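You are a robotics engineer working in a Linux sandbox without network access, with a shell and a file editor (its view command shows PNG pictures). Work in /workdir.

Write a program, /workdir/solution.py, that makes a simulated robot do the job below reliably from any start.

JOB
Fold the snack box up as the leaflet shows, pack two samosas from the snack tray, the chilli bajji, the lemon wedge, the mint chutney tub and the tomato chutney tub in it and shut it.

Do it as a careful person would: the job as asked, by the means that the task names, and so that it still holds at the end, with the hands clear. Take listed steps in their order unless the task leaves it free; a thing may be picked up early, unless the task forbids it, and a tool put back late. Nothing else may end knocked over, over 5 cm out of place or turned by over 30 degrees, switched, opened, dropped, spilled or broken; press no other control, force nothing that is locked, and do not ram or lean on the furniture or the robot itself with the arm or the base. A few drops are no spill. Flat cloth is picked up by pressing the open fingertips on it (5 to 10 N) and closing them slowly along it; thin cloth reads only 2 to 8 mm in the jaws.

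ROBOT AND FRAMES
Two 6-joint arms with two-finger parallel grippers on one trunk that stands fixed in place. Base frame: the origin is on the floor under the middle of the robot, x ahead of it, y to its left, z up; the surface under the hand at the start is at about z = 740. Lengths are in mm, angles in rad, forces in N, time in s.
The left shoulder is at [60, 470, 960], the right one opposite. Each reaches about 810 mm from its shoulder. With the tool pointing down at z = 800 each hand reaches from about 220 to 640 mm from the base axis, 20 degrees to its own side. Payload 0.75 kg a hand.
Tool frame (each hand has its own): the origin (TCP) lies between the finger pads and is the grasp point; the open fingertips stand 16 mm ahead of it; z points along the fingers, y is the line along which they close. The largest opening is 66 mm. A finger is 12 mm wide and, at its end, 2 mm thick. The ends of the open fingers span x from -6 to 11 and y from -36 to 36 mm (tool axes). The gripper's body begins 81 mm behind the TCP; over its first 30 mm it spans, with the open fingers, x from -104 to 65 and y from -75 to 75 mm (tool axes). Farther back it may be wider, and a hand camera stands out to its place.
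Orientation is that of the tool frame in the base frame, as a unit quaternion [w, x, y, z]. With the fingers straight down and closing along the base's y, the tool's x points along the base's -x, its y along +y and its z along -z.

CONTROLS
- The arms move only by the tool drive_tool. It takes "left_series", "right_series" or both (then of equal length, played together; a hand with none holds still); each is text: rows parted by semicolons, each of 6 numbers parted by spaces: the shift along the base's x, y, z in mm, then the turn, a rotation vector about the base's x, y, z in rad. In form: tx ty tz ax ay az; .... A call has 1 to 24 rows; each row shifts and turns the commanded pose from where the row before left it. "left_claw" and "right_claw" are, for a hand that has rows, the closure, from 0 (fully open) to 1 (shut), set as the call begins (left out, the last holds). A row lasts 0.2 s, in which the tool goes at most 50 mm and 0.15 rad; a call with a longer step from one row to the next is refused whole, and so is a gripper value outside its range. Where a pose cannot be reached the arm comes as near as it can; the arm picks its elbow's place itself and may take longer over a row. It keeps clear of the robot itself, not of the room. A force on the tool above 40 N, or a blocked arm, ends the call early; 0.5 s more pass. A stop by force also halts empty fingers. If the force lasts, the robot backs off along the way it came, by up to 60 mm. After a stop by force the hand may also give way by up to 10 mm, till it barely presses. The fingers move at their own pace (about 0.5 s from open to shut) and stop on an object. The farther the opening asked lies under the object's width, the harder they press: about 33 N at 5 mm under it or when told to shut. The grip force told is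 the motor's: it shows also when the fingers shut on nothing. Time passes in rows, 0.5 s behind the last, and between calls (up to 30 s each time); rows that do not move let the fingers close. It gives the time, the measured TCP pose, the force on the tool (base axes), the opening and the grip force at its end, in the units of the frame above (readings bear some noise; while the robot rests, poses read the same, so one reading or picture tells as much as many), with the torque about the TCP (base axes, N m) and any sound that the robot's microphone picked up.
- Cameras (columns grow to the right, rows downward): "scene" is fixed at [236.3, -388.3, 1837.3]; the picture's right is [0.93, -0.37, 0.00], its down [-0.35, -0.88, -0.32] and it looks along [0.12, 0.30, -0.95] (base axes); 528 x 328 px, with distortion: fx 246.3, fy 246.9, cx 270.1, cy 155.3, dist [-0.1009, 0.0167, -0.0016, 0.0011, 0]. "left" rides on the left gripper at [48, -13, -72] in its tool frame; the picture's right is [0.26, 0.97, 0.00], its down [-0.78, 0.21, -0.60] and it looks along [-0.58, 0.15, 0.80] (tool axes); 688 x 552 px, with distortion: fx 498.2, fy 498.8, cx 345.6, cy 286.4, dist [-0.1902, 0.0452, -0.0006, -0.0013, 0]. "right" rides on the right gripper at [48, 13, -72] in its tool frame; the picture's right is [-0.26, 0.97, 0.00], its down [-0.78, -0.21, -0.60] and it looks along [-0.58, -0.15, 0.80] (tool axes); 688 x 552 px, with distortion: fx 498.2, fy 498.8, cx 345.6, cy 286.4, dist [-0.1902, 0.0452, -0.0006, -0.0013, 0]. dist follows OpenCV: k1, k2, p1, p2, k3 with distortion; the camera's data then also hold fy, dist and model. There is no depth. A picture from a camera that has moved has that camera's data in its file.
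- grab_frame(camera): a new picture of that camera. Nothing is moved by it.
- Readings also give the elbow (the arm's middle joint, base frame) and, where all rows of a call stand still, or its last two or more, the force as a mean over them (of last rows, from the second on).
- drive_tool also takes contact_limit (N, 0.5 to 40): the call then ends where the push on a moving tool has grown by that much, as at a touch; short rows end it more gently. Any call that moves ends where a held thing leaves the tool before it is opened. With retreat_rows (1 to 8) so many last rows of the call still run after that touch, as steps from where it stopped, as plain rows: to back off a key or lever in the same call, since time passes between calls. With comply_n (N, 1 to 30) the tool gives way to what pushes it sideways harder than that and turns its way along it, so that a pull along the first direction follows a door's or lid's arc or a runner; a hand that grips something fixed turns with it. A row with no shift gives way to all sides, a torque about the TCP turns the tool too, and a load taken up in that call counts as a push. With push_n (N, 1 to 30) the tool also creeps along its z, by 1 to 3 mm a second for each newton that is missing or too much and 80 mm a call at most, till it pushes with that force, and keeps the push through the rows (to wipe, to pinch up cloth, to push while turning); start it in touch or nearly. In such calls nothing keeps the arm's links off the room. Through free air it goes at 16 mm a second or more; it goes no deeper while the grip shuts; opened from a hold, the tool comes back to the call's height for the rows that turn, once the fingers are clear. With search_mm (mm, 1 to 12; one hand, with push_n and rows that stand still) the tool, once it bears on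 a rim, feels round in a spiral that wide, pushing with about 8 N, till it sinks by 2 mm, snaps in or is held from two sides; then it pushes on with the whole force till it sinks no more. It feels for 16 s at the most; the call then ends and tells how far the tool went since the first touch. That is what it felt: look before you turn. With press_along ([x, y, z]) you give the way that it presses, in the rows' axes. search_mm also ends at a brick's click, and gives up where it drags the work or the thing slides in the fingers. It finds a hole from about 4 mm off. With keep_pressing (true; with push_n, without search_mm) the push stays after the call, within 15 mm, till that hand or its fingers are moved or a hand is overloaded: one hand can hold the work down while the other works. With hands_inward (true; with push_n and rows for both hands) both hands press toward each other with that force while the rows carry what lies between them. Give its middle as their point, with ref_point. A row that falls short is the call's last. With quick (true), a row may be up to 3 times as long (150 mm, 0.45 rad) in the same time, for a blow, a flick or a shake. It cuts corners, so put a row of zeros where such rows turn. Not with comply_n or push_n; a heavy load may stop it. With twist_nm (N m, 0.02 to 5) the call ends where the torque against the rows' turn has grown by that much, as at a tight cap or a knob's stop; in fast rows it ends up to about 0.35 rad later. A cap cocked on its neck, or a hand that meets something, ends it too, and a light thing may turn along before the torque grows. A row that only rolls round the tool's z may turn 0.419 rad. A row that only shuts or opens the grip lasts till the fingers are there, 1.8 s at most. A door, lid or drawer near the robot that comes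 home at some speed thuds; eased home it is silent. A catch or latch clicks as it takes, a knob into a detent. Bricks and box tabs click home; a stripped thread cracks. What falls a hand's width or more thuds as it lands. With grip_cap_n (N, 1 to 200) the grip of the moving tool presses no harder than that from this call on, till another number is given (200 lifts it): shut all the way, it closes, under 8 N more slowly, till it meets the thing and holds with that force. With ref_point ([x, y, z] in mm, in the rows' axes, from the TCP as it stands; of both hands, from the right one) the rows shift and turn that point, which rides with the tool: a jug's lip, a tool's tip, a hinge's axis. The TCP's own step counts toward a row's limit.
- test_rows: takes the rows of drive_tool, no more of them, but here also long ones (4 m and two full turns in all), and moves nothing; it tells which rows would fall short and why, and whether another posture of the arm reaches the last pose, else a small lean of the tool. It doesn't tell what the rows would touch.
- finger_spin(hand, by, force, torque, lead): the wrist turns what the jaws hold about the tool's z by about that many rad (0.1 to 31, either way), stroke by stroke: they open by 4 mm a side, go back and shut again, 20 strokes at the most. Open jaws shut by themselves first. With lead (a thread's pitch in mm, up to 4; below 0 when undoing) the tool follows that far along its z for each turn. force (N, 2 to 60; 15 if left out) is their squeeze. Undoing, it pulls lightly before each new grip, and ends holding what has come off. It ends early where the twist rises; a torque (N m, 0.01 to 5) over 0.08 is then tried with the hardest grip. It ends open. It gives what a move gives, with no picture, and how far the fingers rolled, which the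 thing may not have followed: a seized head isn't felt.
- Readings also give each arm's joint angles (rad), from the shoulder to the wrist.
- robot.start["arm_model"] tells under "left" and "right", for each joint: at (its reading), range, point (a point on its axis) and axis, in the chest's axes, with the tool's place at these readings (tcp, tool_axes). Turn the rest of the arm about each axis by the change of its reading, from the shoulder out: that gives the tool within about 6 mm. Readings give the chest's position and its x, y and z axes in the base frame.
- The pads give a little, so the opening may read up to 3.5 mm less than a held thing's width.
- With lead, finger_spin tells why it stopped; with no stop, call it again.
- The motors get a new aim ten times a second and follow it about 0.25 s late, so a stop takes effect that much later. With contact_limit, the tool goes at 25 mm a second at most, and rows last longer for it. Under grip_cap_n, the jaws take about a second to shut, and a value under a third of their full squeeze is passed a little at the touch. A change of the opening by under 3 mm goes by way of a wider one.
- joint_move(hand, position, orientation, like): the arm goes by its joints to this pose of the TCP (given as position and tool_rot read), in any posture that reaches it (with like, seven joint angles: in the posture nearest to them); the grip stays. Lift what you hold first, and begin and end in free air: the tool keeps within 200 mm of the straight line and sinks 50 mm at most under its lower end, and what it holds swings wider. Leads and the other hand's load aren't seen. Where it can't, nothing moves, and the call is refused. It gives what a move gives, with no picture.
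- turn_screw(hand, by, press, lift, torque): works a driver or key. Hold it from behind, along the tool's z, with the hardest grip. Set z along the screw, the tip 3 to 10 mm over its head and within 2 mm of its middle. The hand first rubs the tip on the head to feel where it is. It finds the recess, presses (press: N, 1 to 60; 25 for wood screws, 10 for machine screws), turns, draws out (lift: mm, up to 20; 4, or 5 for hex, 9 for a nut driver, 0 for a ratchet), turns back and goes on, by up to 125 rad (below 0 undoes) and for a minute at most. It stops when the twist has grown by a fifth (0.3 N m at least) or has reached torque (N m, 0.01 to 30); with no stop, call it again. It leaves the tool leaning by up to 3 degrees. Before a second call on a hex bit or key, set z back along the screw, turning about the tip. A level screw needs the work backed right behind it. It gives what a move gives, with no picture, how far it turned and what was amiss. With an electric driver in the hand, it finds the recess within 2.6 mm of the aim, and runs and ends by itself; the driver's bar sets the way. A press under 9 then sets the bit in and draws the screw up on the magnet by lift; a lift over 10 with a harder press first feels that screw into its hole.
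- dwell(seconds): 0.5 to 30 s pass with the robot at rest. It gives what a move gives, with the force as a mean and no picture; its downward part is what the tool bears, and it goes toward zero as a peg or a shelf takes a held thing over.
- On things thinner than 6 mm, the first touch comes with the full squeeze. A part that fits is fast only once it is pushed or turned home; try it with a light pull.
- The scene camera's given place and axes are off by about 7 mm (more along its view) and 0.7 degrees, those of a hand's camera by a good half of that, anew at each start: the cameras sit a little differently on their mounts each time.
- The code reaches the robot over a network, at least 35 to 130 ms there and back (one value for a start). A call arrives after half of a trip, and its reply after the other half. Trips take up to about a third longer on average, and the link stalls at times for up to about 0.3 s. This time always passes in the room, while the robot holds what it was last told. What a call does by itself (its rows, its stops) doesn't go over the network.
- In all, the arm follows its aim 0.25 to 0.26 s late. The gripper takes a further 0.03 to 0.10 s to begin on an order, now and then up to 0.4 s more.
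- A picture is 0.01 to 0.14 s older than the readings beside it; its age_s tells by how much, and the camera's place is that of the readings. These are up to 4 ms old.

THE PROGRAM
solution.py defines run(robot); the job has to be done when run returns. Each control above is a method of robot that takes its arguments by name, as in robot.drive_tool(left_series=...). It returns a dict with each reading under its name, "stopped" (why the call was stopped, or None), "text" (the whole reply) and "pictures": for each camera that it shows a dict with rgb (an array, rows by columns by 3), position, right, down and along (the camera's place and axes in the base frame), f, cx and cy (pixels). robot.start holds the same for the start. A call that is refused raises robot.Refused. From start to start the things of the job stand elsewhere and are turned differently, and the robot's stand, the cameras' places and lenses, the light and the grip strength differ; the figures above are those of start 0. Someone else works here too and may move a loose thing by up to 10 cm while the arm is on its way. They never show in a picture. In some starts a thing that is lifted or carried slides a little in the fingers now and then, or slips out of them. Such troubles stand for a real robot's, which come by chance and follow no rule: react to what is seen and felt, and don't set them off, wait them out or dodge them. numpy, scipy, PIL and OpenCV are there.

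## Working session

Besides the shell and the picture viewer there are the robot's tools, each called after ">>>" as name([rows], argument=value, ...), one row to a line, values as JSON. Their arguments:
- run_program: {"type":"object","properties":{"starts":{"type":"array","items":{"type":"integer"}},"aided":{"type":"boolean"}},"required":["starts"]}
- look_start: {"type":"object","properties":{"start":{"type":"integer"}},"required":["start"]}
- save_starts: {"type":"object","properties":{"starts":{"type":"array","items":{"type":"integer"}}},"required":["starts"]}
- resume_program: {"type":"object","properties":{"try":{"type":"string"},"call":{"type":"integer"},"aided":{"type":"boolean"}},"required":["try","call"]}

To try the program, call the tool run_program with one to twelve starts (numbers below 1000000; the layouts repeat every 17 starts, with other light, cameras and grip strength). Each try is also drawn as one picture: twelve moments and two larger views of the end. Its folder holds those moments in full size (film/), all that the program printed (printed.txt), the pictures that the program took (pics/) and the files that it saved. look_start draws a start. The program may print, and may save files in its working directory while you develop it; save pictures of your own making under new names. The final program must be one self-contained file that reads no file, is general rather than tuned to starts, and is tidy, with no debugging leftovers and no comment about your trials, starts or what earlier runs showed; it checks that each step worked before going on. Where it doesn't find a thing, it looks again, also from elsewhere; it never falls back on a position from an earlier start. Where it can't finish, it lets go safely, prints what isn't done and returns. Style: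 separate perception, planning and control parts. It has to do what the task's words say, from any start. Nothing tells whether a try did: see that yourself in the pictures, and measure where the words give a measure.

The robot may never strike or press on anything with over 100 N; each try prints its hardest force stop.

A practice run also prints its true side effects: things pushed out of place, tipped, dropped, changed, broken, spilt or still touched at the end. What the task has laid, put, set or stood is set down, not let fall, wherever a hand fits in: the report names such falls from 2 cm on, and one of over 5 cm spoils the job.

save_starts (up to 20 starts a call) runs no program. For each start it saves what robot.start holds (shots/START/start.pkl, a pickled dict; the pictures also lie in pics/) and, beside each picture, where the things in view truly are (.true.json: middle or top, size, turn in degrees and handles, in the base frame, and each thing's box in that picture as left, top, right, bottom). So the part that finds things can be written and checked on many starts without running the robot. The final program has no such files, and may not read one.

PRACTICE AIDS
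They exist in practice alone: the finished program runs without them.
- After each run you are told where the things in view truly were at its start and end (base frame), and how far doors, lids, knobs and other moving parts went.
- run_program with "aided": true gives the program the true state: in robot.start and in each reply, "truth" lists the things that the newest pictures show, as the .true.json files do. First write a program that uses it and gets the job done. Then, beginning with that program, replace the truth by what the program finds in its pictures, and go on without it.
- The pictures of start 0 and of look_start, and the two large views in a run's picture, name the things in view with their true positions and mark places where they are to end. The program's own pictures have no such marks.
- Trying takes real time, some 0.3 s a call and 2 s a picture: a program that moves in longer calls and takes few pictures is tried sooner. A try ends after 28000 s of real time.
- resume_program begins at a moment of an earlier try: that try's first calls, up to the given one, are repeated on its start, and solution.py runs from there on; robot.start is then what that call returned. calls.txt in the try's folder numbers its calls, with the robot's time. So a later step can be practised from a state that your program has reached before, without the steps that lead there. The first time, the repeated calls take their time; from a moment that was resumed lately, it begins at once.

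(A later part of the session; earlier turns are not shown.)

```bash
cd /workdir; cat src/g_job.py
```

```text
# ======================================================================================
# The job
# ======================================================================================

# Hand poses for calibration, from the blank's floor: ahead, aside, height; heading, lean, roll.
CALIBRATION = [(-90, 170, 960, 20, 0, 0), (-40, 130, 850, 50, 20, 40), (-20, 130, 835, 60, 35, -50),
               (-110, 200, 850, -10, 10, -30)]
# Places on the table that are looked over, one after another, for a thing that is missing.
LOOKOUTS = [vec(x, side * y, TABLE_Z) for x, y in
            [(460, 430), (640, 380), (320, 440), (520, 580), (700, 520), (540, 200), (300, 220), (420, 30)]
            for side in (1, -1)]
TRIES = 4
GRIP_ON_FOOD = 8.0              # N
EASY_REACH = 660.0              # from a shoulder; what lies farther is first brought nearer
DOUBLED = 12.3                  # the jaws read less than this on the finished front wall


def trace(*words):
    pass


def in_degrees(**angles):
    return {name: rad(angle) for name, angle in angles.items()}


def front_states(*rows):
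    return [in_degrees(front=front, top=top, inner=inner) for front, top, inner in rows]


class Worker:
    """Getting about, looking and holding: what all steps of the job are made of."""

    def __init__(self, robot):
        self.robot = robot
        self.world = World(robot.start["pictures"]["scene"])
        self.rig = Rig(robot, self.world)
        self.arms = self.rig.arms
        self.left, self.right = self.arms["left"], self.arms["right"]
        self.plan = PackPlanner(self.rig)
        self.states = [{}]              # how the creases being worked on may stand after a mishap
        self.lost_at = []               # where to look first for a thing that has gone missing

    # ---- getting about ---------------------------------------------------------------

    def travel(self, arm, T, opening=None):
        stations = self.plan.route(arm, T, arm.opening if opening is None else opening)
        self.rig.play(arm.through(stations, claw=opening))
        arm.learn()

    def park(self, *arms):
        for arm in arms:
            T = frame(leaning(0.0), (320, -400 * SIDE[arm.hand], 1000))
            if np.linalg.norm(arm.target()[:3, 3] - T[:3, 3]) > 30:
                self.travel(arm, T)

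    def let_go(self, arm, opening=None, distance=40):
        """Ease off, open the jaws if asked, and draw back along the fingers."""
        T = arm.target()
        arm.follow([T])
        if opening is not None:
            arm.grip(opening)
        arm.follow([drawn_back(T, distance)], 90)
        self.world.jostle()

    # ---- looking at the box ----------------------------------------------------------

    def overlook(self):
        return View("scene", self.robot.grab_frame(camera="scene")["pictures"]["scene"])

    def view_of(self, arm, point, height):
        """A picture of a point of the box, from the hand's own side."""
        point = apply(self.world.box(), point)
        self.travel(arm, self.plan.view(arm.hand, point, SIDE[arm.hand] * np.pi / 2, height), OPEN)
        return arm.look()

    def inspect(self, arm, point, states=({},), height=240):
        if not self.world.see_box(self.view_of(arm, point, height), states=states):
            raise Trouble("the box does not look as expected")

    def inspect_both_ends(self, states=({},)):
        views = []
        for arm, x in ((self.left, 40), (self.right, -110)):
            views.append(self.view_of(arm, vec(x * self.plan.near(), 0, 10), 290))
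            self.park(arm)
        if not self.world.see_box(*views, states=states):
            raise Trouble("the box does not look as expected")

    def find_box_again(self):
        """Find the box anew, wherever it has gone, and see how its creases stand."""
        world, scene = self.world, self.overlook()
        _, place = find_box(world, scene, yaw_of(world.box()) + rad(np.arange(-45, 46, 3)))
        shift, turn = step_between(world.box(), place)
        if np.linalg.norm(shift) > 16 or abs(turn[2]) > rad(5):
            world.put_box(place, [8, 8, 0.04])
        world.loosen("box", [4, 4, 0.02])
        self.inspect_both_ends(self.states)
        self.states = [{}]

    # ---- looking for things ----------------------------------------------------------

    def hand_for(self, point):
        return self.left if point[1] > self.world.box()[1, 3] - 60 else self.right

    def note_things(self, view, whole=0.75):
        """Bring the list of things up to date from a picture; gives those that it shows."""
        plan, to_camera = self.plan, inverse(self.world.camera(view))
        found = [thing for thing in find_things(self.world, view)
                 if thing.whole >= whole and plan.on_free_table(thing.place())]
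        old = [thing for thing in plan.things if all(thing.distance(new) > 28 for new in found)]
        old.sort(key=lambda thing: bool(view.lens.shows(apply(to_camera, thing.cloud())).all())
                 and not plan.in_box(thing))
        plan.things = [thing for name, number in NUMBER.items()
                       for thing in [t for t in found + old if t.name == name][:number]]
        trace("things", view, found)
        return found

    def look_over(self, point, height=320):
        arm = self.hand_for(point)
        self.park(self.arms[OTHER[arm.hand]])
        self.travel(arm, self.plan.view(arm.hand, point, bearing_of(arm.hand, point), height), OPEN)
        view = arm.look()
        self.note_things(view)
        return view

    def look_for_missing(self, first=()):
        for point in [*first, *LOOKOUTS]:
            if len(self.plan.things) == sum(NUMBER.values()):
                return
            with suppress(Trouble):
                self.look_over(point)
        if len(self.plan.things) < sum(NUMBER.values()):
            raise Trouble("not all the things to pack can be seen")

    # ---- holding and moving the box --------------------------------------------------

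    def press_on(self, arm, T, force):
        self.travel(arm, shifted(T, 25 * EZ), 0)
        arm.follow([T, T], 60, push=[np.zeros(3), force])
        trace("hold", arm)

    def hold(self, arm, spots, avoid, force=-20 * EZ, height=CARD):
        """Press shut fingers on one of some spots of the card, off the other hand's way."""
        self.press_on(arm, self.plan.press(arm.hand, spots, avoid, height=height), force)

    def expect_card(self, arm, what):
        trace("pinch", arm)
        if not 0.8 < arm.opening < 4.5:
            raise Trouble("the %s is not between the jaws" % what)

    def take_wall(self, arm, T):
        self.travel(arm, drawn_back(T, 45), 26)
        arm.follow([T], 70)
        arm.grip(0)
        self.expect_card(arm, "side wall")

    def box_moved(self, place):
        self.world.put_box(place, [6, 6, 0.04])
        self.inspect_both_ends()

    def drag_blank(self, place):
        """Slide the flat blank to a place under two fingertips."""
        move = place @ inverse(self.world.box())
        ends = [[(50, 0), (30, 0)], [(-250, 0), (-210, 0)]][::self.plan.near()]
        starts = {}
        for arm, spots in zip((self.left, self.right), ends):
            starts[arm] = self.plan.press(arm.hand, spots, move=move)
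            self.press_on(arm, starts[arm], -6 * EZ)
        self.rig.play(*(arm.along([T, move @ T], 45, -6 * EZ + 2.5 * unit(step_between(T, move @ T)[0]))
                        for arm, T in starts.items()))
        for arm in starts:
            trace("dragged", arm)
            self.let_go(arm)
        self.park(self.right)
        self.box_moved(place)

    def slide_box(self, place):
        """Take the box to a place by its near wall."""
        move = place @ inverse(self.world.box())
        first, T = self.plan.wall_pinch("right", (-60, -40, -20, 0), 22, move=move)
        self.take_wall(self.right, first)
        self.right.follow([shifted(T, 4 * EZ), shifted(move @ T, 4 * EZ), move @ T], 45)
        self.let_go(self.right, 26, 45)
        self.park(self.right)
        self.box_moved(place)

    def make_room(self, choose, bring):
        """Get the box to a place that suits the next step, after taking the tubs out of its way."""
        for _ in range(3):
            place, needed = choose()
            staying = np.allclose(place, self.world.box())
            for name in (MINT, TOMATO):
                tub = next(thing for thing in self.plan.things if thing.name == name)
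                if closest(needed[:, :2], tub.cloud()[:, :2]) < (3 if staying else 8):
                    self.move_thing(tub, list(self.plan.places_aside(tub, needed)))
                    self.park(self.left, self.right)
            if staying:
                return
            trace("bring", place[:2, 3], np.degrees(yaw_of(place)))
            bring(place)

    # ---- moving things ---------------------------------------------------------------

    def home_in(self, arm, thing, places):
        """Look at a thing from close above until the grasp is sure; gives it and where it leads."""
        grasp, foot = self.plan.choose_grasp(arm.hand, thing, places)
        for _ in range(4):
            self.travel(arm, grasp.eyeing(), OPEN)
            alike = [t for t in self.note_things(arm.look(), 0.55) if t.name == thing.name
                     and t.distance(thing) < 130 and not self.plan.in_box(t)]
            if not alike:
                self.plan.things = [t for t in self.plan.things if t is not thing]
                self.lost_at = [thing.place()]
                raise Trouble("the %s is not where it was" % thing.name)
            thing = min(alike, key=thing.distance)
            grasp, foot = self.plan.choose_grasp(arm.hand, thing, places, grasp.pose)
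            shift, turn = step_between(arm.target(), grasp.eyeing())
            if np.linalg.norm(shift) < 20 and np.linalg.norm(turn) < 0.3:
                break
        return grasp, foot

    def set_down(self, arm, T, opening):
        arm.follow([shifted(T, 12 * EZ)], 80, slips=0)
        arm.follow([T], 25, -1.5 * EZ, slips=0)
        trace("down", arm)
        arm.grip(opening, grip_cap_n=200)
        self.let_go(arm, distance=60)

    def move_thing(self, thing, places):
        """Pick a thing up and set it down at one of some places."""
        arm = self.hand_for(thing.place())
        self.park(self.arms[OTHER[arm.hand]])
        grasp, foot = self.home_in(arm, thing, places)
        thing, move = grasp.thing, grasp.move_to(foot)
        path = self.plan.carry_path(arm.hand, grasp, foot)
        above = drawn_back(grasp.pose, 42)
        self.travel(arm, above, grasp.opening)
        arm.settle(above)
        arm.follow([drawn_back(grasp.pose, 8)], 50)
        arm.follow([grasp.pose], 25, -2.0 * EZ * (thing.kind.low == 0))
        arm.grip(0, grip_cap_n=GRIP_ON_FOOD)
        held, sunk = arm.opening, (arm.pose() - grasp.pose)[2, 3] * EZ
        trace("gripped", arm)
        if abs(held - thing.kind.width) > 11:
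            arm.grip(grasp.opening, grip_cap_n=200)
            raise Trouble("the %s is not between the jaws" % thing.name)
        self.plan.things.remove(thing)
        try:
            arm.follow([grasp.pose, shifted(grasp.pose, 15 * EZ)], 40, slips=0)
            arm.follow(path, 130, slips=0)
            trace("carried", arm)
            if arm.opening < 0.6 * held:
                raise Trouble("the %s slipped out" % thing.name)
            self.set_down(arm, shifted(move @ grasp.pose, sunk), min(OPEN, held + 12))
        except Trouble:
            self.lost_at = [arm.tip() * [1, 1, 0] + TABLE_Z * EZ, thing.place()]
            if arm.opening > 0.6 * held and arm.squeeze > 2:
                arm.follow([shifted(arm.target(), 30 * EZ), path[0]], 60)
                self.set_down(arm, grasp.pose, grasp.opening)
            arm.grip(grasp.opening, grip_cap_n=200)
            raise
        self.plan.things.append(Thing(thing.name, move @ thing.pose))
        if self.plan.within_walls(foot):
            self.look_in(arm)
        else:
            self.look_over(foot[:3, 3], 240)

    def look_in(self, arm):
        middle = self.world.box()[:3, 3]
        self.travel(arm, self.plan.view(arm.hand, middle, bearing_of(arm.hand, middle), 260), OPEN)
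        view = arm.look()
        self.world.see_box(view)
        self.note_things(view)

    # ---- ways of folding -------------------------------------------------------------

    def push_over(self, arm, bite, start, kept):
        """Push a side wall far over, let the crease set, and come away."""
        self.states = [{bite.name: angle} for angle in rad([15, 40, 62, 85])]
        poses, forces = self.plan.push_stroke(bite, start, SIDE_PUSH, kept)
        arm.follow(poses[:1], 60, forces[0], OPEN)
        arm.follow(poses, 30, forces)
        trace("pushed", arm)
        self.rig.wait(12)
        poses, forces = self.plan.push_stroke(bite, SIDE_PUSH, rad(55), rad(70))
        arm.follow(poses, 40, np.array(forces) * np.linspace(1, 0, len(forces))[:, None])
        arm.follow([shifted(arm.target(), 60 * EZ)], 80)
        self.world.assume(bite.name, rad(85), rad(6))

    def twist(self, arm, bite, deepest, seconds):
        """Pinch a small flap and turn it well past where it is to stay."""
        name, kept = bite.name, kept_angle(deepest)
        poses = self.plan.twist_stroke(bite, self.world.angle(name), deepest)
        self.states = [{name: angle} for angle in (0, kept / 2, kept)]
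        self.travel(arm, drawn_back(poses[0], 35), 28)
        arm.follow(poses[:1], 70)
        arm.grip(0)
        self.expect_card(arm, name.strip("+-"))
        arm.follow(poses, 120)
        self.expect_card(arm, name.strip("+-"))
        self.rig.wait(seconds)
        arm.follow(self.plan.twist_stroke(bite, deepest, kept), 120)
        self.let_go(arm, 24, 35)
        self.world.assume(name, kept, rad(5))
        self.states = [{}]

    def squeeze(self, arm, name):
        """Press a wing nearly flat on the lid, so that it stays turned in a little more than upright."""
        plan = self.plan
        flip = plan.either_way_round(arm.hand, partial(plan.squeeze_stroke, name), "squeeze a wing")
        before, beside, astride, wedged, over, level = plan.squeeze_stroke(name, flip)
        self.travel(arm, before, 56)
        arm.follow([beside, astride], 50)
        arm.follow([wedged], 50, claw=36)
        arm.follow([over], 40, 2.5 * unit(step_between(wedged, over)[0]))
        trace("over", arm, "snap")
        arm.grip(13)
        arm.follow([level], 40, claw=18)
        trace("level", arm, "snap")
        arm.grip(8.5)
        self.rig.wait(8)
        trace("squeezed", arm, "snap")
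        arm.follow([arm.target()], claw=OPEN)
        arm.follow([drawn_back(arm.target(), 50)], 90)
        self.world.jostle()
        self.states = [{name: rad(99)}, {name: rad(77)}]

    def get_under(self, arm, bite, rows, helper, pinches, lift, force):
        """Put a fingertip under the blank's end while the other hand lifts the box by its wall."""
< truncated lines 331-483 >
... * 65, 0)], hands_cloud(way, OPEN))
            self.inspect(arm, PANELS[name].pivot * [1, 0.7, 1])
            angle = self.world.angle(name)
            outside = plan.push_stroke(bite, angle, SIDE_PUSH, angle, 7)[0][0]
            self.travel(arm, shifted(outside, 35 * EZ), OPEN)
            arm.follow([outside], 50)
            self.push_over(arm, bite, angle, angle)
            self.let_go(holder)
            self.park(holder)
            self.inspect(arm, PANELS[name].pivot * [1, 0.5, 1], self.states)
            self.park(arm)
            self.require(name, 75)

    # ---- ears ------------------------------------------------------------------------

    def ears(self, end, arm, holder, spots, height):
        names, deepest = [end + " ear+", end + " ear-"], TWIST
        point = PANELS[end].pivot * 1.1 + 20 * EZ
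        for name in names:
            if not self.stands(name, 68):
                bite = self.plan.choose_twist(arm.hand, name, deepest)
                way = hands_cloud(self.plan.twist_stroke(bite, 0, deepest), 24)
                self.hold(holder, spots, way, -16 * EZ, height)
                self.inspect(arm, point)
                self.twist(arm, bite, deepest, 7)
                self.let_go(holder)
                self.park(holder, arm)
        self.inspect(arm, point)
        self.park(arm)
        for name in names:
            self.require(name, 68)

    def front_ears(self):
        self.make_room(self.plan.front_ears_place, self.slide_box)
        self.ears("front", self.left, self.right, [(-40, 0), (-65, 0), (-60, 45), (-60, -45)], CARD)

    def back_ears(self):
        self.make_room(self.plan.back_place, self.slide_box)
        self.ears("back", self.right, self.left, [(91, 0), (91, 40), (91, -40)], WALL + CARD)

    # ---- the double front wall -------------------------------------------------------

    def rolled(self):
        """How far the inner wall has come round from lying flat."""
        return sum(self.world.angle(name) for name in lineage("inner"))

    def front_wall(self):
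        plan, arm, helper = self.plan, self.left, self.right
        if self.rolled() > rad(90):
            return
        self.make_room(plan.front_wall_place, self.slide_box)
        bite = plan.choose_edge("left", "inner", ROLL)
        way = plan.edge_stroke(bite, ROLL)[0]
        self.inspect(arm, vec(130, 0, 0))
        self.park(arm)
        self.states = front_states((0, 0, 0), (20, 1, 1), (50, 10, 3), (50, 56, 14))
        pinches = plan.wall_pinch("right", (-40, -55, -68), 20, hands_cloud(way[::2], OPEN))
        self.get_under(arm, bite, ROLL, helper, pinches, 24, plan.box_way(3, 0, -22))
        self.lift_by_edge(arm, bite, ROLL, UNROLL, 5)
        arm.follow([shifted(arm.target(), 40 * EZ)], 80)
        self.let_go(helper, 26, 45)
        self.park(helper)
        self.inspect(arm, vec(110, 0, 20), self.states)
        self.park(arm)
        if self.rolled() < rad(90):
            raise Trouble("the front wall has not gone over")

    def hold_for_front(self, rows):
        """Hold the floor down; gives the way round in which the left hand works on the front."""
        plan = self.plan
        flip = plan.either_way_round("left", lambda f: [plan.astride(f, *row[:4]) for row in rows],
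                                     "reach the front wall")
        way = [plan.astride(flip, *row[:4]) for row in rows] + [plan.on_front_wall(f, 50) for f in (1, -1)]
        self.hold(self.right, [(-60, 0), (-75, 0)], hands_cloud(way, 52), -22 * EZ)
        self.inspect(self.left, vec(90, 0, 20), height=200)
        return flip

    def pinch_and_ease(self, arm):
        """Pinch the double wall, which brings the tabs over their slots, and ease off to let them drop."""
        height = arm.target()[2, 3]

        def here():
            return shifted(arm.pose(), (height - arm.pose()[2, 3]) * EZ)

        for _ in range(4):
            for opening in (20, 15, 11, 7, 3, 0):
                arm.follow([here()], push=-5 * EZ * (opening < 15))
                arm.grip(opening, grip_cap_n=200)
                trace("doubled", arm)
                if arm.opening < DOUBLED and opening < 11:
                    break
            if arm.opening < 6:
                raise Trouble("the inner wall is not between the jaws")
            pose, width = here(), arm.opening
            for opening, cap in ((0, 20), (0, 13), (0, 8), (0, 4), (width - 1, 200), (width + 2.2, 200)):
                if self.latched() or width > DOUBLED + 2:
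                    break
                arm.follow([pose], 30, -12 * EZ, opening, grip_cap_n=cap)
                self.rig.wait(1.5)
                trace("eased", arm)
            arm.follow([pose], 30, -3 * EZ, width + 6, grip_cap_n=200)
            if self.latched():
                break
        arm.follow([arm.target()], claw=max(30, arm.opening))
        arm.follow([shifted(arm.target(), 75 * EZ)], 80)
        self.inspect(arm, vec(90, 0, 20), self.states[-1:] if self.latched() else self.states, 200)
        self.require("front", 80)
        self.let_go(self.right)
        self.park(self.right, arm)

    def latched(self):
        return self.rig.clicks >= 2

    def inner_wall(self):
        plan, arm = self.plan, self.left
        self.states = front_states((50, 56, 14), (53, 55, 35), (53, 55, 60), (90, 79, 100))
        if self.stands("front", 80):
            return
        self.rig.clicks = 0
        rows = CATCH if self.rolled() > rad(136) else TURN_DOWN
        flip = self.hold_for_front(rows)
        first = plan.astride(flip, *rows[0][:4])
        self.travel(arm, shifted(first, 32 * EZ), rows[0][2])
        arm.settle(shifted(first, 16 * EZ))
        for x, z, opening, tilt, along, down in rows:
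            arm.follow([plan.astride(flip, x, z, opening, tilt)], 40, plan.box_way(along, 0, down), opening)
            trace("turn", arm, "snap")
            if arm.lag()[2] < -14:
                raise Trouble("the jaws have not got astride the front wall")
        self.pinch_and_ease(arm)

    def tabs(self):
        plan, arm = self.plan, self.left
        across = plan.either_way_round("left", lambda f: [plan.on_front_wall(f, 50)], "press on the front wall")
        for _ in range(3):
            self.inner_wall()
            self.travel(arm, plan.on_front_wall(across, 68), 0)
            arm.settle(plan.on_front_wall(across, 68))
            arm.follow([plan.on_front_wall(across, 51)] * 2, 30, [-3 * EZ, -27 * EZ])
            self.rig.wait(6)
            trace("latch", arm, "snap")
            self.let_go(arm)
            if self.latched():
                break
            flip = self.hold_for_front(TURN_DOWN)
            self.travel(arm, plan.astride(flip, 77, 70, 32), 32)
            arm.follow([plan.astride(flip, 77, 15, 32)], 60)
            self.pinch_and_ease(arm)
        self.park(arm)
        if not self.latched():
            raise Trouble("the tabs have not clicked home")
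        self.world.locked = {"front", "top", "inner", "side+", "side-", "front ear+", "front ear-"}
        for name in self.world.locked:
            self.world.assume(name, rad(90), rad(1))

    # ---- the back and the lid --------------------------------------------------------

    def back_wall(self):
        plan, arm, helper = self.plan, self.right, self.left
        if self.stands("back", 25):
            return
        self.inspect(arm, vec(-290, 0, 0))
        self.park(arm)
        bite = plan.choose_edge("right", "flap", RAISE)
        avoid = np.vstack([hands_cloud(plan.edge_stroke(bite, RAISE)[0], OPEN), plan.lid_cloud(93, 13)])
        pinches = plan.wall_pinch("left", (-25, -40, -10), 20, avoid)
        self.states = [in_degrees(back=a, lid=1) for a in (0, 20, 39)]
        self.get_under(arm, bite, RAISE, helper, pinches, 35, -15 * EZ)
        self.lift_by_edge(arm, bite, RAISE, LOWER, 7)
        arm.follow([shifted(arm.target(), plan.box_way(-25, 0, 45))], 80)
        self.let_go(helper, 26, 45)
        self.park(helper)
        self.inspect(arm, vec(-200, 0, 70), self.states, 260)
        self.park(arm)
        self.require("back", 25)

    def inspect_lid(self, arm):
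        """Look at the open lid, which comes to rest higher or lower after each touch."""
        states = [dict(state, **in_degrees(back=back, lid=lid)) for state in self.states
                  for back, lid in ((38, 3), (32, 1), (26, -1))]
        self.inspect(arm, vec(-225, 0, 95), states, 230)
        self.states = [{}]

    def wings_and_flap(self):
        plan, arm, helper = self.plan, self.right, self.left
        self.hold(helper, [(-20, 0), (0, 0)], plan.lid_cloud(60, 10), -26 * EZ)
        self.inspect_lid(arm)
        for name in ("wing+", "wing-"):
            if not self.stands(name, 60):
                self.twist(arm, plan.choose_twist("right", name, WING_TWIST), WING_TWIST, 3)
                self.inspect_lid(arm)
            if not self.stands(name, 93):
                self.squeeze(arm, name)
                self.inspect_lid(arm)
            self.require(name, 90)
        if not self.stands("flap", 35):
            self.twist(arm, plan.choose_twist("right", "flap", rad(98)), rad(98), 2)
        self.let_go(helper, distance=60)
        self.park(helper)
        self.inspect(arm, vec(-220, 0, 90), height=260)
        self.park(arm)
        self.require("flap", 35)

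    def pack(self, index):
        name, *slot = SLOTS_IN_BOX[index]
        due = [row[0] for row in SLOTS_IN_BOX[:index + 1]].count(name)
        for _ in range(4):
            self.look_for_missing(self.lost_at)
            loose = [t for t in self.plan.things if t.name == name and not self.plan.in_box(t)]
            if NUMBER[name] - len(loose) >= due:
                return
            thing = min(loose, key=lambda t: t.place()[0])
            hand = self.hand_for(thing.place()).hand
            far_out = np.linalg.norm((thing.place() - shoulder(hand))[:2]) > EASY_REACH
            self.move_thing(thing, list(self.plan.places_nearer(hand, thing) if far_out else self.plan.slots(*slot)))
        raise Trouble("the %s does not lie in the box" % name)

    def swing_lid(self, flip):
        """Bring the lid over until its flap hangs before the front wall, and keep it there."""
        plan, arm, helper = self.plan, self.right, self.left
        poses, forces = plan.swing_stroke(flip, SWING)
        avoid = np.vstack([hands_cloud(poses, OPEN)] + [plan.lid_cloud(91, lid) for lid in (20, 30, 42)])
        pinch = plan.wall_pinch("left", (40, 35, 45, 30), 30, avoid)[0]
        self.take_wall(helper, pinch)
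        helper.follow([pinch], push=-14 * EZ)
        self.travel(arm, plan.behind_lid(flip, *SWING[0][:4], 25), OPEN)
        arm.follow(poses, 70, forces)
        trace("swung", arm, "snap")
        self.let_go(helper, 22, 60)
        poses, forces = plan.swing_stroke(flip, SWING_ON)
        arm.follow(poses, 70, forces)
        arm.follow([plan.nested(flip, 66)], 20, -4 * EZ, NEST)
        trace("nested", arm, "snap")
        self.world.assume("back", rad(90), rad(2))
        self.world.assume("lid", rad(66), rad(3))
        self.world.loosen("box", [3, 3, 0.015])
        self.inspect(helper, vec(70, 0, 70), [{}, in_degrees(lid=42)], 220)
        self.require("lid", 55)

    def tuck_flap(self, flip, way):
        """Bend the flap in behind the front wall while the lid comes down on it."""
        plan, arm, helper = self.plan, self.right, self.left
        self.travel(helper, plan.before_flap(way, *TUCK[0][:3], 25), 0)
        for lid, flap, down, force, weight in TUCK:
            self.rig.play(helper.along([plan.before_flap(way, lid, flap, down)], 40, plan.box_way(-force, 0, -0.3 * force)),
                          arm.along([plan.nested(flip, lid)], push=plan.box_way(1.2 * force, 0, -weight)))
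            trace("tuck", helper, "snap")
            trace("nest", arm)
        self.rig.play(helper.along([drawn_back(helper.target(), 40)], 40), arm.along([arm.target()], push=-4 * EZ))
        helper.follow([plan.on_lid(way, 100, 100), plan.on_lid(way, 70, 85)], 80)

    def shut(self):
        plan, world, arm, helper = self.plan, self.world, self.right, self.left
        self.park(arm, helper)
        self.inspect(helper, vec(-40, 0, 30), height=280)
        self.park(helper)
        flap = world.angle("flap")
        ajar = [dict(in_degrees(back=a, lid=b), flap=flap) for a, b in ((36, 3), (45, 20), (52, 35), (55, 50))]
        self.states = ajar + [in_degrees(back=89, lid=a, flap=b) for a, b in ((80, 90), (91, 87))]
        flip = plan.either_way_round("right", lambda f: plan.swing_stroke(f, SWING + SWING_ON)[0], "swing the lid")
        way = plan.either_way_round("left", lambda f: [plan.before_flap(f, *row[:3]) for row in TUCK], "tuck the flap in")
        if self.stands("lid", 72):
            self.travel(helper, plan.on_lid(way, 70, 120), 0)
        else:
            self.swing_lid(flip)
            self.tuck_flap(flip, way)
        helper.follow([plan.on_lid(way, 70, 52)], 40, -4 * EZ)
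        self.rig.wait(15)
        trace("pressed", helper, "snap")
        self.let_go(arm)
        self.let_go(helper)
        for name in ("back", "lid", "flap", "wing+", "wing-"):
            world.assume(name, rad(90), rad(2))
        self.park(arm)
        self.inspect(helper, vec(40, 0, 45), self.states)
        self.park(helper)
        self.require("lid", 85)

    # ---- mishaps ---------------------------------------------------------------------

    def stand_clear(self):
        """Ease off, let go of the card and take both hands away."""
        for arm in self.arms.values():
            with suppress(Trouble, self.robot.Refused):
                if arm.target()[2, 3] < TABLE_Z + 230:
                    self.let_go(arm, min(OPEN, arm.opening + 20) if arm.opening > 0.6 else None, 55)
        for arm in self.arms.values():
            with suppress(Trouble, self.robot.Refused):
                self.park(arm)

    def attempt(self, step):
        """Do a step, looking again after each mishap; gives what went wrong if it stays undone."""
        trouble = None
        for _ in range(TRIES):
            try:
                if trouble is not None and step != self.calibrate:
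                    self.find_box_again()
                step()
                self.states = [{}]
                return None
            except (Trouble, self.robot.Refused) as error:
                trouble = error
                trace("TROUBLE", str(error))
                self.stand_clear()
        return trouble


def run(robot):
    job = Job(robot)
    steps = job.steps()
    for index, (_, step) in enumerate(steps):
        trouble = job.attempt(step)
        if trouble is not None:
            print("Not done: %s. Stopped because %s." % ("; ".join(w for w, _ in steps[index:]), trouble))
            return
    job.stand_clear()
    print("The box is folded, packed and shut.")
```

```bash
cd /workdir; sed -n 330,486p src/g_job.py
```

```text
        """Put a fingertip under the blank's end while the other hand lifts the box by its wall."""
        self.travel(arm, self.plan.before_edge(bite, rows, 20, 35), OPEN)
        self.world.see_box(arm.look())
        arm.follow([self.plan.before_edge(bite, rows, 16, 2)])
        arm.learn()
        self.take_wall(helper, pinches[0])
        helper.follow([shifted(pinches[0], lift * EZ)], 50)
        arm.follow([self.plan.before_edge(bite, rows, 0, 1)], 40)
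        trace("under", arm)
        helper.follow([shifted(pinches[0], 3 * EZ), pinches[1], pinches[1]], 50, [0 * force, 0.2 * force, force])
        trace("hold", helper)

    def lift_by_edge(self, arm, bite, rows, back_rows, seconds):
        poses, forces = self.plan.edge_stroke(bite, rows)
        arm.follow(poses[1:], 40, forces[1:])
        trace("lifted", arm)
        self.rig.wait(seconds)
        poses, forces = self.plan.edge_stroke(bite, back_rows)
        arm.follow(poses, 50, forces)


class Job(Worker):
    """The steps, in the leaflet's order.  Each does what is still to do of it, and checks it."""

    def steps(self):
        return [("find the blank", self.calibrate),
                ("find the things to pack", self.survey),
                ("fold the near side up", self.first_side),
                ("fold both sides up", self.sides),
                ("turn the front ears in", self.front_ears),
                ("fold the front wall up and over", self.front_wall),
                ("turn the inner wall down", self.inner_wall),
                ("press the inner wall's tabs home", self.tabs),
                ("turn the back ears in", self.back_ears),
                ("fold the back wall up", self.back_wall),
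                ("fold the lid's wings and flap in", self.wings_and_flap),
                *(("pack a " + slot[0], partial(self.pack, index)) for index, slot in enumerate(SLOTS_IN_BOX)),
                ("shut the lid", self.shut)]

    def stands(self, name, degrees):
        return self.world.angle(name) > rad(degrees)

    def require(self, name, degrees):
        if not self.stands(name, degrees):
            raise Trouble("the %s stands at only %.0f degrees" % (name, np.degrees(self.world.angle(name))))

    # ---- first look round ------------------------------------------------------------

    def fly(self, poses):
        """Take both hands, well above everything, to their poses."""
        self.rig.play(*(arm.through([self.world.readings_for(hand, poses[hand])], claw=OPEN)
                        for hand, arm in self.arms.items()))
        for arm in self.arms.values():
            arm.learn()

    def calibrate(self):
        """Find the blank, and from it and the fingers' outlines the errors of arms and cameras."""
        world, views = self.world, []
        world.forget()
        aside = {hand: frame(leaning(0.0), (300, -400 * SIDE[hand], 1060)) for hand in HANDS}
        self.fly(aside)
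        scenes = [self.overlook(), View("scene", self.robot.start["pictures"]["scene"])]
        _, place = find_box(world, scenes[0], rad(np.arange(0, 360, 3)))
        world.put_box(place, [8, 8, 0.04])
        world.see_box(scenes[0])
        self.plan.leaflet = find_leaflet(world, scenes)
        x, y = np.clip(place[:2, 3], (390, -60), (450, 60))
        for dx, dy, z, *angles in CALIBRATION:
            heading, lean, roll = rad(angles)
            self.fly({hand: frame(leaning(s * heading, lean, s * roll), (x + dx, y - s * dy, z))
                      for hand, s in SIDE.items()})
            views += [arm.look() for arm in self.arms.values()]
        self.fly(aside)
        for hand in HANDS:
            if world.see_fingers([view for view in views if view.camera == hand]) < 0.8:
                raise Trouble("the fingers cannot be made out")
        if sum(not world.see_box(view) for view in views) > 2:
            raise Trouble("the blank cannot be made out")

    def survey(self):
        plan = self.plan
        for arm in self.arms.values():
            self.note_things(arm.look())
        self.look_for_missing()
        food = [thing for thing in plan.things if thing.kind is not TUB]
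        middle = np.mean([thing.place() for thing in food], 0)
        plan.tray = find_tray(self.world, [self.look_over(middle + shift, 340) for shift in (-40 * EY, 40 * EY)], food)
        trace("tray", plan.tray[:2, 3], np.degrees(yaw_of(plan.tray)), plan.leaflet[:2, 3])
        self.park(self.left, self.right)

    # ---- the sides -------------------------------------------------------------------

    def first_side(self):
        """With nothing to grip on the flat blank, crease its far side by lifting the near edge,
        so that this edge stays off the table; then scoop it up and bend the near wall in the jaws."""
        plan, world, s = self.plan, self.world, self.plan.near()
        near, far, bite = side_wall(s), side_wall(-s), plan.fork()
        if self.stands(near, 12):
            return
        self.make_room(plan.blank_place, self.drag_blank)
        holder, arm = (self.left, self.right)[::s]
        self.states = [{near: rad(a), far: rad(b)} for a, b in ((0, 0), (0, 15), (35, 15))]
        self.press_on(holder, plan.prise_hold(), -24 * EZ)
        self.travel(arm, shifted(plan.prising(0, 9), 25 * EZ), OPEN)
        self.world.see_box(arm.look())
        arm.follow([shifted(plan.prising(0, 7), 8 * EZ), plan.prising(0, 5)], 25, [np.zeros(3), -1.5 * EZ])
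        self.rig.play(arm.along([plan.prising(0, -1)], 20, plan.box_way(0, -9 * s, -2)),
                      holder.along([holder.target()], push=plan.box_way(0, 3 * s, -24)))
        poses, forces = plan.prise_stroke(0, PRISE_ANGLE)
        arm.follow(poses, 30, forces)
        trace("prised", arm)
        self.rig.wait(2)
        poses, forces = plan.prise_stroke(PRISE_ANGLE, rad(5))
        arm.follow(poses, 60, np.array(forces) * np.linspace(1, 0.6, len(forces))[:, None])
        self.rig.play(arm.along([plan.prising(rad(5), 12)], 30), holder.along([holder.target()], push=-24 * EZ))
        poses, forces = plan.scoop_stroke()
        arm.follow([shifted(poses[0], 12 * EZ)], 60)
        arm.learn()
        trace("edge", arm, "snap")
        arm.follow(poses[:2], 30, forces[:2])
        arm.follow(poses[2:], 60, forces[2:])
        for opening in (OPEN, 40, bite.opening - 1):
            poses, forces = plan.fork_stroke(max(opening, bite.opening))
            arm.follow(poses[:1], 50, forces[0], opening)
        trace("forked", arm, "snap")
        self.let_go(holder, distance=50)
        self.park(holder)
        arm.follow(poses[1:], 60, forces[1:])
        trace("bent", arm)
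        world.put_box(plan.after_fork(), [4, 4, 0.03])
        world.assume(far, rad(15), rad(2))
        self.inspect(holder, vec(30, 0, 0), [{near: rad(69)}, {near: 0}])
        self.require(near, 50)
        way = plan.push_stroke(bite, rad(70), SIDE_PUSH, 0)[0][::3]
        self.hold(holder, [(60, -30 * s), (75, -50 * s)], hands_cloud(way, OPEN))
        self.push_over(arm, bite, rad(70), rad(35))
        self.let_go(holder)
        self.park(holder)
        for ear in ("front ear", "back ear"):
            world.assume(ear + near[-1], rad(-3), rad(3))
        self.inspect(arm, vec(0, 40 * s, 10), self.states)
        self.park(arm)

    def sides(self):
        plan = self.plan
        for name in ("side+", "side-"):
            angle = self.world.angle(name)
            if self.stands(name, 75):
                continue
            hand, bite = plan.choose_push(name, SIDE_PUSH)
            arm, holder = self.arms[hand], self.arms[OTHER[hand]]
            away = -np.sign(bite.along * PANELS[name].axis[0])
            way = plan.push_stroke(bite, angle, SIDE_PUSH, angle)[0][::3]
            self.hold(holder, [(away * 30, 0), (away * 45, 0), (away * 65, 0)], hands_cloud(way, OPEN))
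            self.inspect(arm, PANELS[name].pivot * [1, 0.7, 1])
            angle = self.world.angle(name)
            outside = plan.push_stroke(bite, angle, SIDE_PUSH, angle, 7)[0][0]
```

```bash
cd /workdir; cat src/e_folding.py
```

```text
# Lifting a chain of three panels by its free edge with one finger.  Each row has the angles of
# the three creases and the hand's lean (degrees), the finger's overlap with the edge, and its
# forces along and across the card.
ROLL = [(7, 0, 0, 35, 12, 0, 0), (17, 8, 7, 22, 10, 1, 4.5), (36, 8, 7, 14, 10, 1, 3.5),
        (60, 7, 6, 8, 11, 1, 3), (75, 7, 6, 6, 11, 0, 3), (90, 7, 6, 4, 10, 0, 3),
        (93, 20, 12, 0, 10, 0, 8), (93, 42, 11, 0, 10, 0, 6.5), (84, 50, 11, 0, 10, 3, 6),
        (85, 70, 11, 0, 10, 3, 6), (87, 90, 11, 0, 10, 2, 7), (87, 92, 22, 0, 10, 2, 10)]
UNROLL = [(87, 88, 20, 0, 10, 0, 3), (80, 65, 20, 0, 10, 0, 2), (60, 55, 20, 0, 10, 0, 0)]
RAISE = [(3, 0, 0, 35, 12, 0, 0), (17, 14, 3, 22, 12, 0.5, 2), (36, 12, 3, 16, 12, 0.5, 1.5),
         (60, 10, 2, 16, 14, 0, 1), (90, 9, 2, 25, 16, 0, 1), (93, 13, 3, 25, 16, 0, 2)]
LOWER = [(80, 5, 1, 0, 12, 0, 0), (62, 0, 0, 0, 12, 0, 0), (45, 0, 0, 0, 12, 0, 0)]

# Scooping up the blank's near edge: its tilt, how far under and below the edge the fingertip is,
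# the hand's lean and slant, and the forces inward and upward.
SCOOP = [(0, -7, -2.5, 19, 0, 0, 0), (0, 3.5, -1, 22, 0, 2, -1), (8, 6, 6, 29, 0, 2, 1),
         (20, 15, 8, 42, 5, 2, 2), (30, 25, 5, 45, 15, 2, 2), (36, 28, 3, 45, 15, 2, 2)]
# Setting it down with the near wall in the jaws: its tilt, the wall's slope, how far the blank
# has come toward the robot, and the force downward.
FORK = [(25, 25, 0, -0.8), (15, 35, 0, 1), (7, 50, 12, 2), (2, 62, 30, 3), (0, 70, 50, 3)]
PRISE_ANGLE = rad(35)
SIDE_PUSH = rad(150)
TWIST = rad(150)
WING_TWIST = rad(138)

# Turning the inner wall down with the jaws astride the front: the inner fingertip's place (x, z),
# the opening, the hand's tilt, and the forces along x and z.  CATCH does the same for an inner
# wall that has sprung back level.
TURN_DOWN = [(135, 75, 54, 0, 0, 0), (87, 73, 54, 0, -1, -1), (60, 60, 54, 0, 0, -3),
             (57, 50, 52, 0, 1, -6), (57, 38, 50, 0, 2, -12), (62, 27, 44, 0, 3, -10),
             (68, 19, 36, 6, 3, -8), (75, 15, 28, 10, 3, -6)]
CATCH = [(90, 63, 56, -35, 0, 0), (53, 62, 56, -35, -4, 0), (55, 47, 46, -20, -4, -2),
         (58, 32, 42, -4, -1, -6), (66, 19, 34, 6, 2, -7), (74, 15, 28, 10, 3, -6)]

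# Getting a wing and the lid between the jaws as a wedge, and then flat: the fingertips' middle
# (along the lid, in from the wing's crease, off the lid) and the hand's roll.
SQUEEZE = [(-338, -28, 7, 24), (-286, -28, 7, 24), (-286, -4, 8, 24), (-286, -2, 16, 24), (-286, 14, 16, 24),
           (-286, 23, 10, 3)]

# Swinging the lid over with a finger's back: the angles of the back wall and the lid, how far up
# the lid the finger is, the hand's lean, and the forces across and along the lid.
SWING = [(38, 0, 168, 65, 0, 0), (60, 3, 168, 58, 0.6, 0), (88, 8, 164, 50, 1, 0.5),
         (91, 20, 158, 45, 3, 1.5), (91, 40, 145, 35, 2.5, 2)]
SWING_ON = [(91, 55, 100, 22, 2.5, 1.5), (90, 62, 62, 16, 3.5, 2), (89, 65, 44, 16, 4, 2),
            (89, 66, 44, 40, 4, 0)]
# Bending the flap in behind the front wall: the angles of the lid and the flap, how far down the
# flap the finger is, the force on the flap and that on the lid.
TUCK = [(66, 52, 26, 0, 4), (68, 70, 26, 2, 3), (71, 88, 26, 3.5, 3), (75, 104, 25, 5, 4),
        (79, 104, 22, 5, 6), (83, 100, 16, 5, 8)]
NEST = 58.0                     # the opening at which one finger is on the lid, the other behind it


def sweep(start, end, step):
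    return np.linspace(start, end, int(abs(end - start) / rad(step)) + 2)


def with_midpoints(rows):
    rows = np.array(rows, float)
    return np.insert(rows, range(1, len(rows)), (rows[1:] + rows[:-1]) / 2, 0)


class FoldPlanner(Planner):
    """The strokes that fold the box, as poses and the forces to exert at them."""

    # ---- the first wall, from a blank that lies flat ----------------------------------

    def fork(self):
        s = self.near()
        return Bite(side_wall(s), -45 * s, rad(20), rad(15) * s, -s)

    def tilted(self, tilt, bend=0.0, shift=0.0):
        """The blank's frames when it is lifted about its far crease."""
        s = self.near()
        hinge = turned_about(PANELS[side_wall(-s)].pivot, EX * s * tilt)
        return panel_frames(self.world.box() @ frame(p=(0, s * shift, 0)) @ hinge, {side_wall(s): bend})

    def prise_place(self):
        """Where along the box its near edge is lifted, so that both hands reach their places."""
        return np.clip(20 - self.near() * self.world.box()[1, 3], -30, 58)

    def prising(self, angle, beyond=0.0):
        """The pose in which a fingertip bears on the near edge of the tilted blank."""
        s, reach = self.near(), 2 * HALF + WALL + beyond
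        R = rot(EX * s * 0.8 * angle) @ oriented(vec(0.2, -0.12 * s, -1), EY)
        tip = vec(self.prise_place(), s * (reach * np.cos(angle) - HALF), 1 + reach * np.sin(angle))
        return self.world.box() @ placed(tip, R, self.fork().trailing_tip(OPEN))

    def prise_stroke(self, start, end):
        angles = sweep(start, end, 5)
        return ([self.prising(a) for a in angles],
                [self.box_way(*rot(EX * self.near() * a) @ [0, -9 * self.near(), 1]) for a in angles])

    def prise_hold(self):
        """The pose that holds the far wall down.  It leaves room for the motors' aims too, for
        the robot keeps these apart, and they lie beyond the hands that push."""
        s, raised = self.near(), box_cloud(self.tilted(rad(36)))
        way = [shifted(self.prising(rad(4)), self.box_way(0, -58 * s, 45)), self.prising(PRISE_ANGLE),
               self.scoop_stroke()[0][-1]]
        return self.press(HANDS[s < 0], [(self.prise_place() + ahead, -114 * s) for ahead in (15, 28, 40)],
                          np.vstack([raised[raised[:, 2] > TABLE_Z + 14], hands_cloud(way, OPEN)]))

    def scoop_stroke(self):
        bite, poses, forces = self.fork(), [], []
        for tilt, under, below, lean, slant, inward, upward in SCOOP:
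            tip = apply(bite.crease(self.tilted(rad(tilt))), [0, bite.width - under, -CARD / 2 - below])
            R = bite.crease(self.tilted(0.0))[:3, :3] @ bite.axes(rad(90 - lean), rad(slant) * self.near())
            poses.append(placed(tip, R, bite.trailing_tip(OPEN)))
            forces.append(self.box_way(0, -inward * self.near(), upward))
        return poses, forces

    def fork_stroke(self, opening=None):
        return ([self.fork().holding(self.tilted(rad(tilt), rad(slope - tilt), shift), opening)
                 for tilt, slope, shift, _ in FORK], [-row[3] * EZ for row in FORK])

    def after_fork(self):
        return self.world.box() @ frame(p=(0, self.near() * FORK[-1][2], 0))

    # ---- pushing a wall over ---------------------------------------------------------

    def push_stroke(self, bite, start, end, kept, clear=0.0):
        """Push a wall on with the trailing finger, the fingers about down."""
        poses, forces = [], []
        for angle in sweep(start, end, 8):
            frames = self.world.frames(**{bite.name: angle})
            lean, overlap, grab = (np.interp(angle, rad([20, 50, 85]), values) for values in
                                   (rad([12, 10, 4]), (7.5, 9, 13), (4, 3, 0)))
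            poses.append(bite.pushing(frames, np.pi / 2 - angle - lean, overlap, clear))
            forces.append(bite.crease(frames)[:3, :3]
                          @ [0, -grab, crease_moment(angle, kept) / (bite.width - 5)])
        return poses, forces

    def choose_push(self, name, deepest):
        """The hand and the bite that push a wall over from where it rests."""
        angle, card, fixtures = self.world.angle(name), box_cloud(self.world.frames()), self.fixtures()

        def room(choice):
            hand, bite = choice
            poses = self.push_stroke(bite, angle, deepest, angle)[0]
            return self.room(hand, [shifted(poses[0], 35 * EZ)] + poses[::4], OPEN, fixtures, card)

        return best(((slant ** 2, (hand, Bite(name, along, 0.0, slant, flip))) for hand, along, slant, flip
                     in product(HANDS, (45, -45), rad([0, 18, -18, 32, -32]), (1, -1))),
                    room, 20, "push a side up")

    # ---- twisting small flaps --------------------------------------------------------

    def twist_stroke(self, bite, start, end):
        return [bite.pinching(self.world.frames(**{bite.name: a})) for a in sweep(start, end, 15)]

    def _pinches(self, hand, name):
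        """Ways to pinch an ear, a wing or the lid's flap, with their costs."""
        panel = PANELS[name]
        for flip in (1, -1):
            if "ear" in name:
                crease = crease_frame(self.world.frames(), name)
                upward, outward = np.sign(crease[2, 0]), rot_z(bearing_of(hand, crease[:3, 3]))
                for sway in rad([0, 4, 8]):
                    yield 4 * sway, Bite(name, 6 * upward, 0.0, -np.pi / 2 * upward, flip, 33,
                                         rot(-sway * outward[:, 1]))
            elif "wing" in name:
                for slant in rad([55, 65, 75, 85]):
                    yield (slant - rad(55)) / 2, Bite(name, (-296 - panel.pivot[0]) * panel.axis[0], 0.0,
                                                slant * panel.axis[0], flip, 31)
            else:
                for along, slant in product((0, 40, -40), rad([0, 20, -20, 40, -40, 55, -55])):
                    yield abs(along) / 200 + abs(slant) / 2, Bite(name, along, 0.0, slant, flip, 17)

    def choose_twist(self, hand, name, deepest):
        avoid = np.vstack([self.fixtures(), self.other_arm(hand)])

        def room(bite):
            poses = self.twist_stroke(bite, self.world.angle(name), deepest)
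            return self.room(hand, [drawn_back(poses[0], 35)] + poses, 0, avoid)

        return best(self._pinches(hand, name), room, 25, "turn the " + name.strip("+-"))

    def squeeze_stroke(self, name, flip):
        lid, panel = self.world.frames()["lid"], PANELS[name]
        return [lid @ placed(panel.pivot * EY + vec(x, 0, z) - inward * panel.out,
                             oriented(EX, flip * (EZ + np.tan(rad(roll)) * panel.out)))
                for x, inward, z, roll in SQUEEZE]

    # ---- the front and the back ------------------------------------------------------

    def edge_stroke(self, bite, rows):
        poses, forces = [], []
        for *angles, lean, overlap, grab, force in with_midpoints(rows):
            frames = self.world.frames(**dict(zip(lineage(bite.name)[::-1], rad(angles))))
            poses.append(bite.pushing(frames, rad(90 - sum(angles) - lean), overlap))
            forces.append(bite.crease(frames)[:3, :3] @ [0, -grab, force])
        return poses, forces

    def before_edge(self, bite, rows, outward, upward):
        """The stroke's first pose, but short of the edge."""
        return shifted(self.edge_stroke(bite, rows[:2])[0][0],
                       self.box_way(*PANELS[bite.name].out) * outward + upward * EZ)

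    def edge_room(self, hand, bite, rows, avoid):
        way = [self.before_edge(bite, rows, 16, 2)] + self.edge_stroke(bite, rows)[0][::2]
        return min(self.room(hand, way[:2], OPEN, avoid), self.room(hand, way, OPEN))

    def edge_bites(self, name):
        """Ways to get a finger under the blank's front or back end, with their costs."""
        alongs = (0,) if name == "inner" else (20, -20, 50, -50)
        return [(slant ** 2 + abs(along) / 200, Bite(name, along, 0.0, slant, flip))
                for along, slant, flip in product(alongs, rad([0, 15, -15]), (1, -1))]

    def choose_edge(self, hand, name, rows):
        fixtures = self.fixtures()
        return best(self.edge_bites(name), lambda bite: self.edge_room(hand, bite, rows, fixtures), 20,
                    "get under the blank's end")

    def either_way_round(self, hand, poses_for, what):
        """Of the hand's two ways round, 1 and -1, the one with more room for some poses."""
        other = self.other_arm(hand)
        return best([(0, 1), (0, -1)], lambda flip: self.room(hand, poses_for(flip), 30, other), 40, what)

    def astride(self, flip, x, z, opening, tilt=0.0):
        """The pose with the jaws astride the front wall and the inner fingertip at (x, z)."""
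        R = rot_y(-rad(tilt)) @ oriented(-EZ, flip * EX)
        return self.world.box() @ placed(vec(x, 0, z), R, TIP - [0, flip * opening / 2, 0])

    def on_front_wall(self, flip, z):
        return self.world.box() @ placed(vec(89, 0, z), oriented(-EZ, flip * EY))

    # ---- the lid ---------------------------------------------------------------------

    def lid_frames(self, back, lid, flap=52):
        return self.world.frames(back=rad(back), lid=rad(lid), flap=rad(flap))

    def behind_lid(self, flip, back, lid, up, lean, clear=0.0, opening=OPEN):
        point = apply(self.lid_frames(back, lid)["lid"], [-HALF - WALL - up, 0, -1 - clear])
        R = self.world.box()[:3, :3] @ rot_y(-rad(lean)) @ oriented(-EZ, flip * EX)
        return placed(point, R, TIP + [0, flip * (opening / 2 + 1), 0])

    def swing_stroke(self, flip, rows):
        return ([self.behind_lid(flip, *row[:4]) for row in rows],
                [self.lid_frames(*row[:2])["lid"][:3, :3] @ [row[5], 0, row[4]] for row in rows])

    def nested(self, flip, lid):
        return self.behind_lid(flip, 90, lid, 44, 73 - lid / 2, opening=NEST)

    def lid_cloud(self, back, lid):
        frames = self.lid_frames(back, lid, np.degrees(self.world.angle("flap")))
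        return box_cloud({name: T for name, T in frames.items() if "lid" in lineage(name)})

    def before_flap(self, flip, lid, flap, down, clear=0.0):
        point = apply(self.lid_frames(90, lid, flap)["flap"], PANELS["flap"].pivot * EX - [down, 0, 2 + clear])
        return placed(point, self.world.box()[:3, :3] @ rot_y(rad(45)) @ oriented(-EZ, flip * EX))

    def on_lid(self, flip, x, z):
        return self.world.box() @ placed(vec(x, 0, z), rot_y(rad(30)) @ oriented(-EZ, flip * EX))

    # ---- where to work ---------------------------------------------------------------

    def footprint(self, zone=NOTHING):
        """Points on the table under the box as it is folded, and in a zone, in the box's frame."""
        return np.vstack([box_cloud(panel_frames(np.eye(4), self.world.angles())), zone]) * [1, 1, 0]

    def _work_place(self, xs, ys, ideal, room, zone=NOTHING):
        """A place for the box, and the points on the table that it needs free to get and be there.

        With the box supposed at a place, room(points) tells how well the hands can work on it.
        Tubs count against a place only as a cost, for they can be set aside.
        """
        here, tubs = self.world.box(), [thing for thing in self.things if thing.kind is TUB]
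        fixed, loose = self.fixtures(tubs), np.vstack([NOTHING] + [tub.cloud()[::3] for tub in tubs])
        card, needed = (cKDTree(self.footprint(extra)[:, :2]) for extra in (NOTHING, zone))

        def gap(place, points):
            return min(tree.query(apply(inverse(T), points)[:, :2])[0].min(initial=99)
                       for tree, T in ((needed, place), (card, blend(here, place, 0.5))))

        def room_at(place):
            least = gap(place, fixed) - 4
            with self.world.supposing(place):
                return least if least <= 0 else min(least, room(fixed))

        places = [(0.25 + np.hypot(x - ideal[0], y - ideal[1]) / 150 + abs(turn), on_table(x, y, np.pi / 2 + turn))
                  for x, y, turn in product(xs, ys, rad([0, 6, -6]))]
        if (xs[0] - 6 < here[0, 3] < xs[-1] + 8 and ys[0] - 6 < here[1, 3] < ys[-1] + 6
                and abs(yaw_of(here) - rad(90)) < rad(9)):
            places.append((0.0, here))
        place = best([(cost + 0.5 * (gap(T, loose) < (3 if T is here else 10)), T) for cost, T in places],
                     room_at, 9, "make room for the work")
        return place, np.vstack([apply(place, self.footprint(zone))] + [
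            apply(blend(here, place, u), self.footprint()) for u in (0.3, 0.65)])

    def blank_place(self):
        def room(_):
            least = min(self.room("right", poses, 40) for poses in (
                [self.prising(0), self.prising(PRISE_ANGLE)], self.scoop_stroke()[0][1::2], self.fork_stroke()[0][::2]))
            with suppress(Trouble):
                return least if least <= 0 or self.prise_hold() is not None else 0
            return 0

        return self._work_place((422, 430, 440), range(-90, 71, 10), (430, 20), room,
                                self.footprint() + [0, FORK[-1][2], 0])

    def _twist_room(self, hand, name, deepest=TWIST):
        strokes = (self.twist_stroke(bite, 0, deepest) for _, bite in self._pinches(hand, name))
        return max(self.room(hand, [drawn_back(poses[0], 35)] + poses[::2], 0) for poses in strokes)

    def front_ears_place(self):
        return self._work_place((350, 365, 380, 395), range(-70, 81, 10), self.world.box()[:2, 3],
                                lambda _: min(self._twist_room("left", "front ear" + s) for s in "+-"))

    def front_wall_place(self):
        def room(fixed):
            return max(self.edge_room("left", bite, ROLL, fixed) for _, bite in self.edge_bites("inner")) - 3

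        return self._work_place((350, 365, 380, 395), range(-90, 81, 10), self.world.box()[:2, 3], room)

    def back_place(self):
        behind = np.mgrid[-425:-360:10, -10:51:10, :1].reshape(3, -1).T

        def room(_):
            ear = self._twist_room("right", "back ear-")
            with self.world.supposing(back=rad(39), lid=rad(2)):
                return min(ear, *(self._twist_room("right", "wing" + s, WING_TWIST) - 5 for s in "+-"))

        return self._work_place((365, 380, 390), range(-10, 41, 10), (378, 20), room, behind)
```

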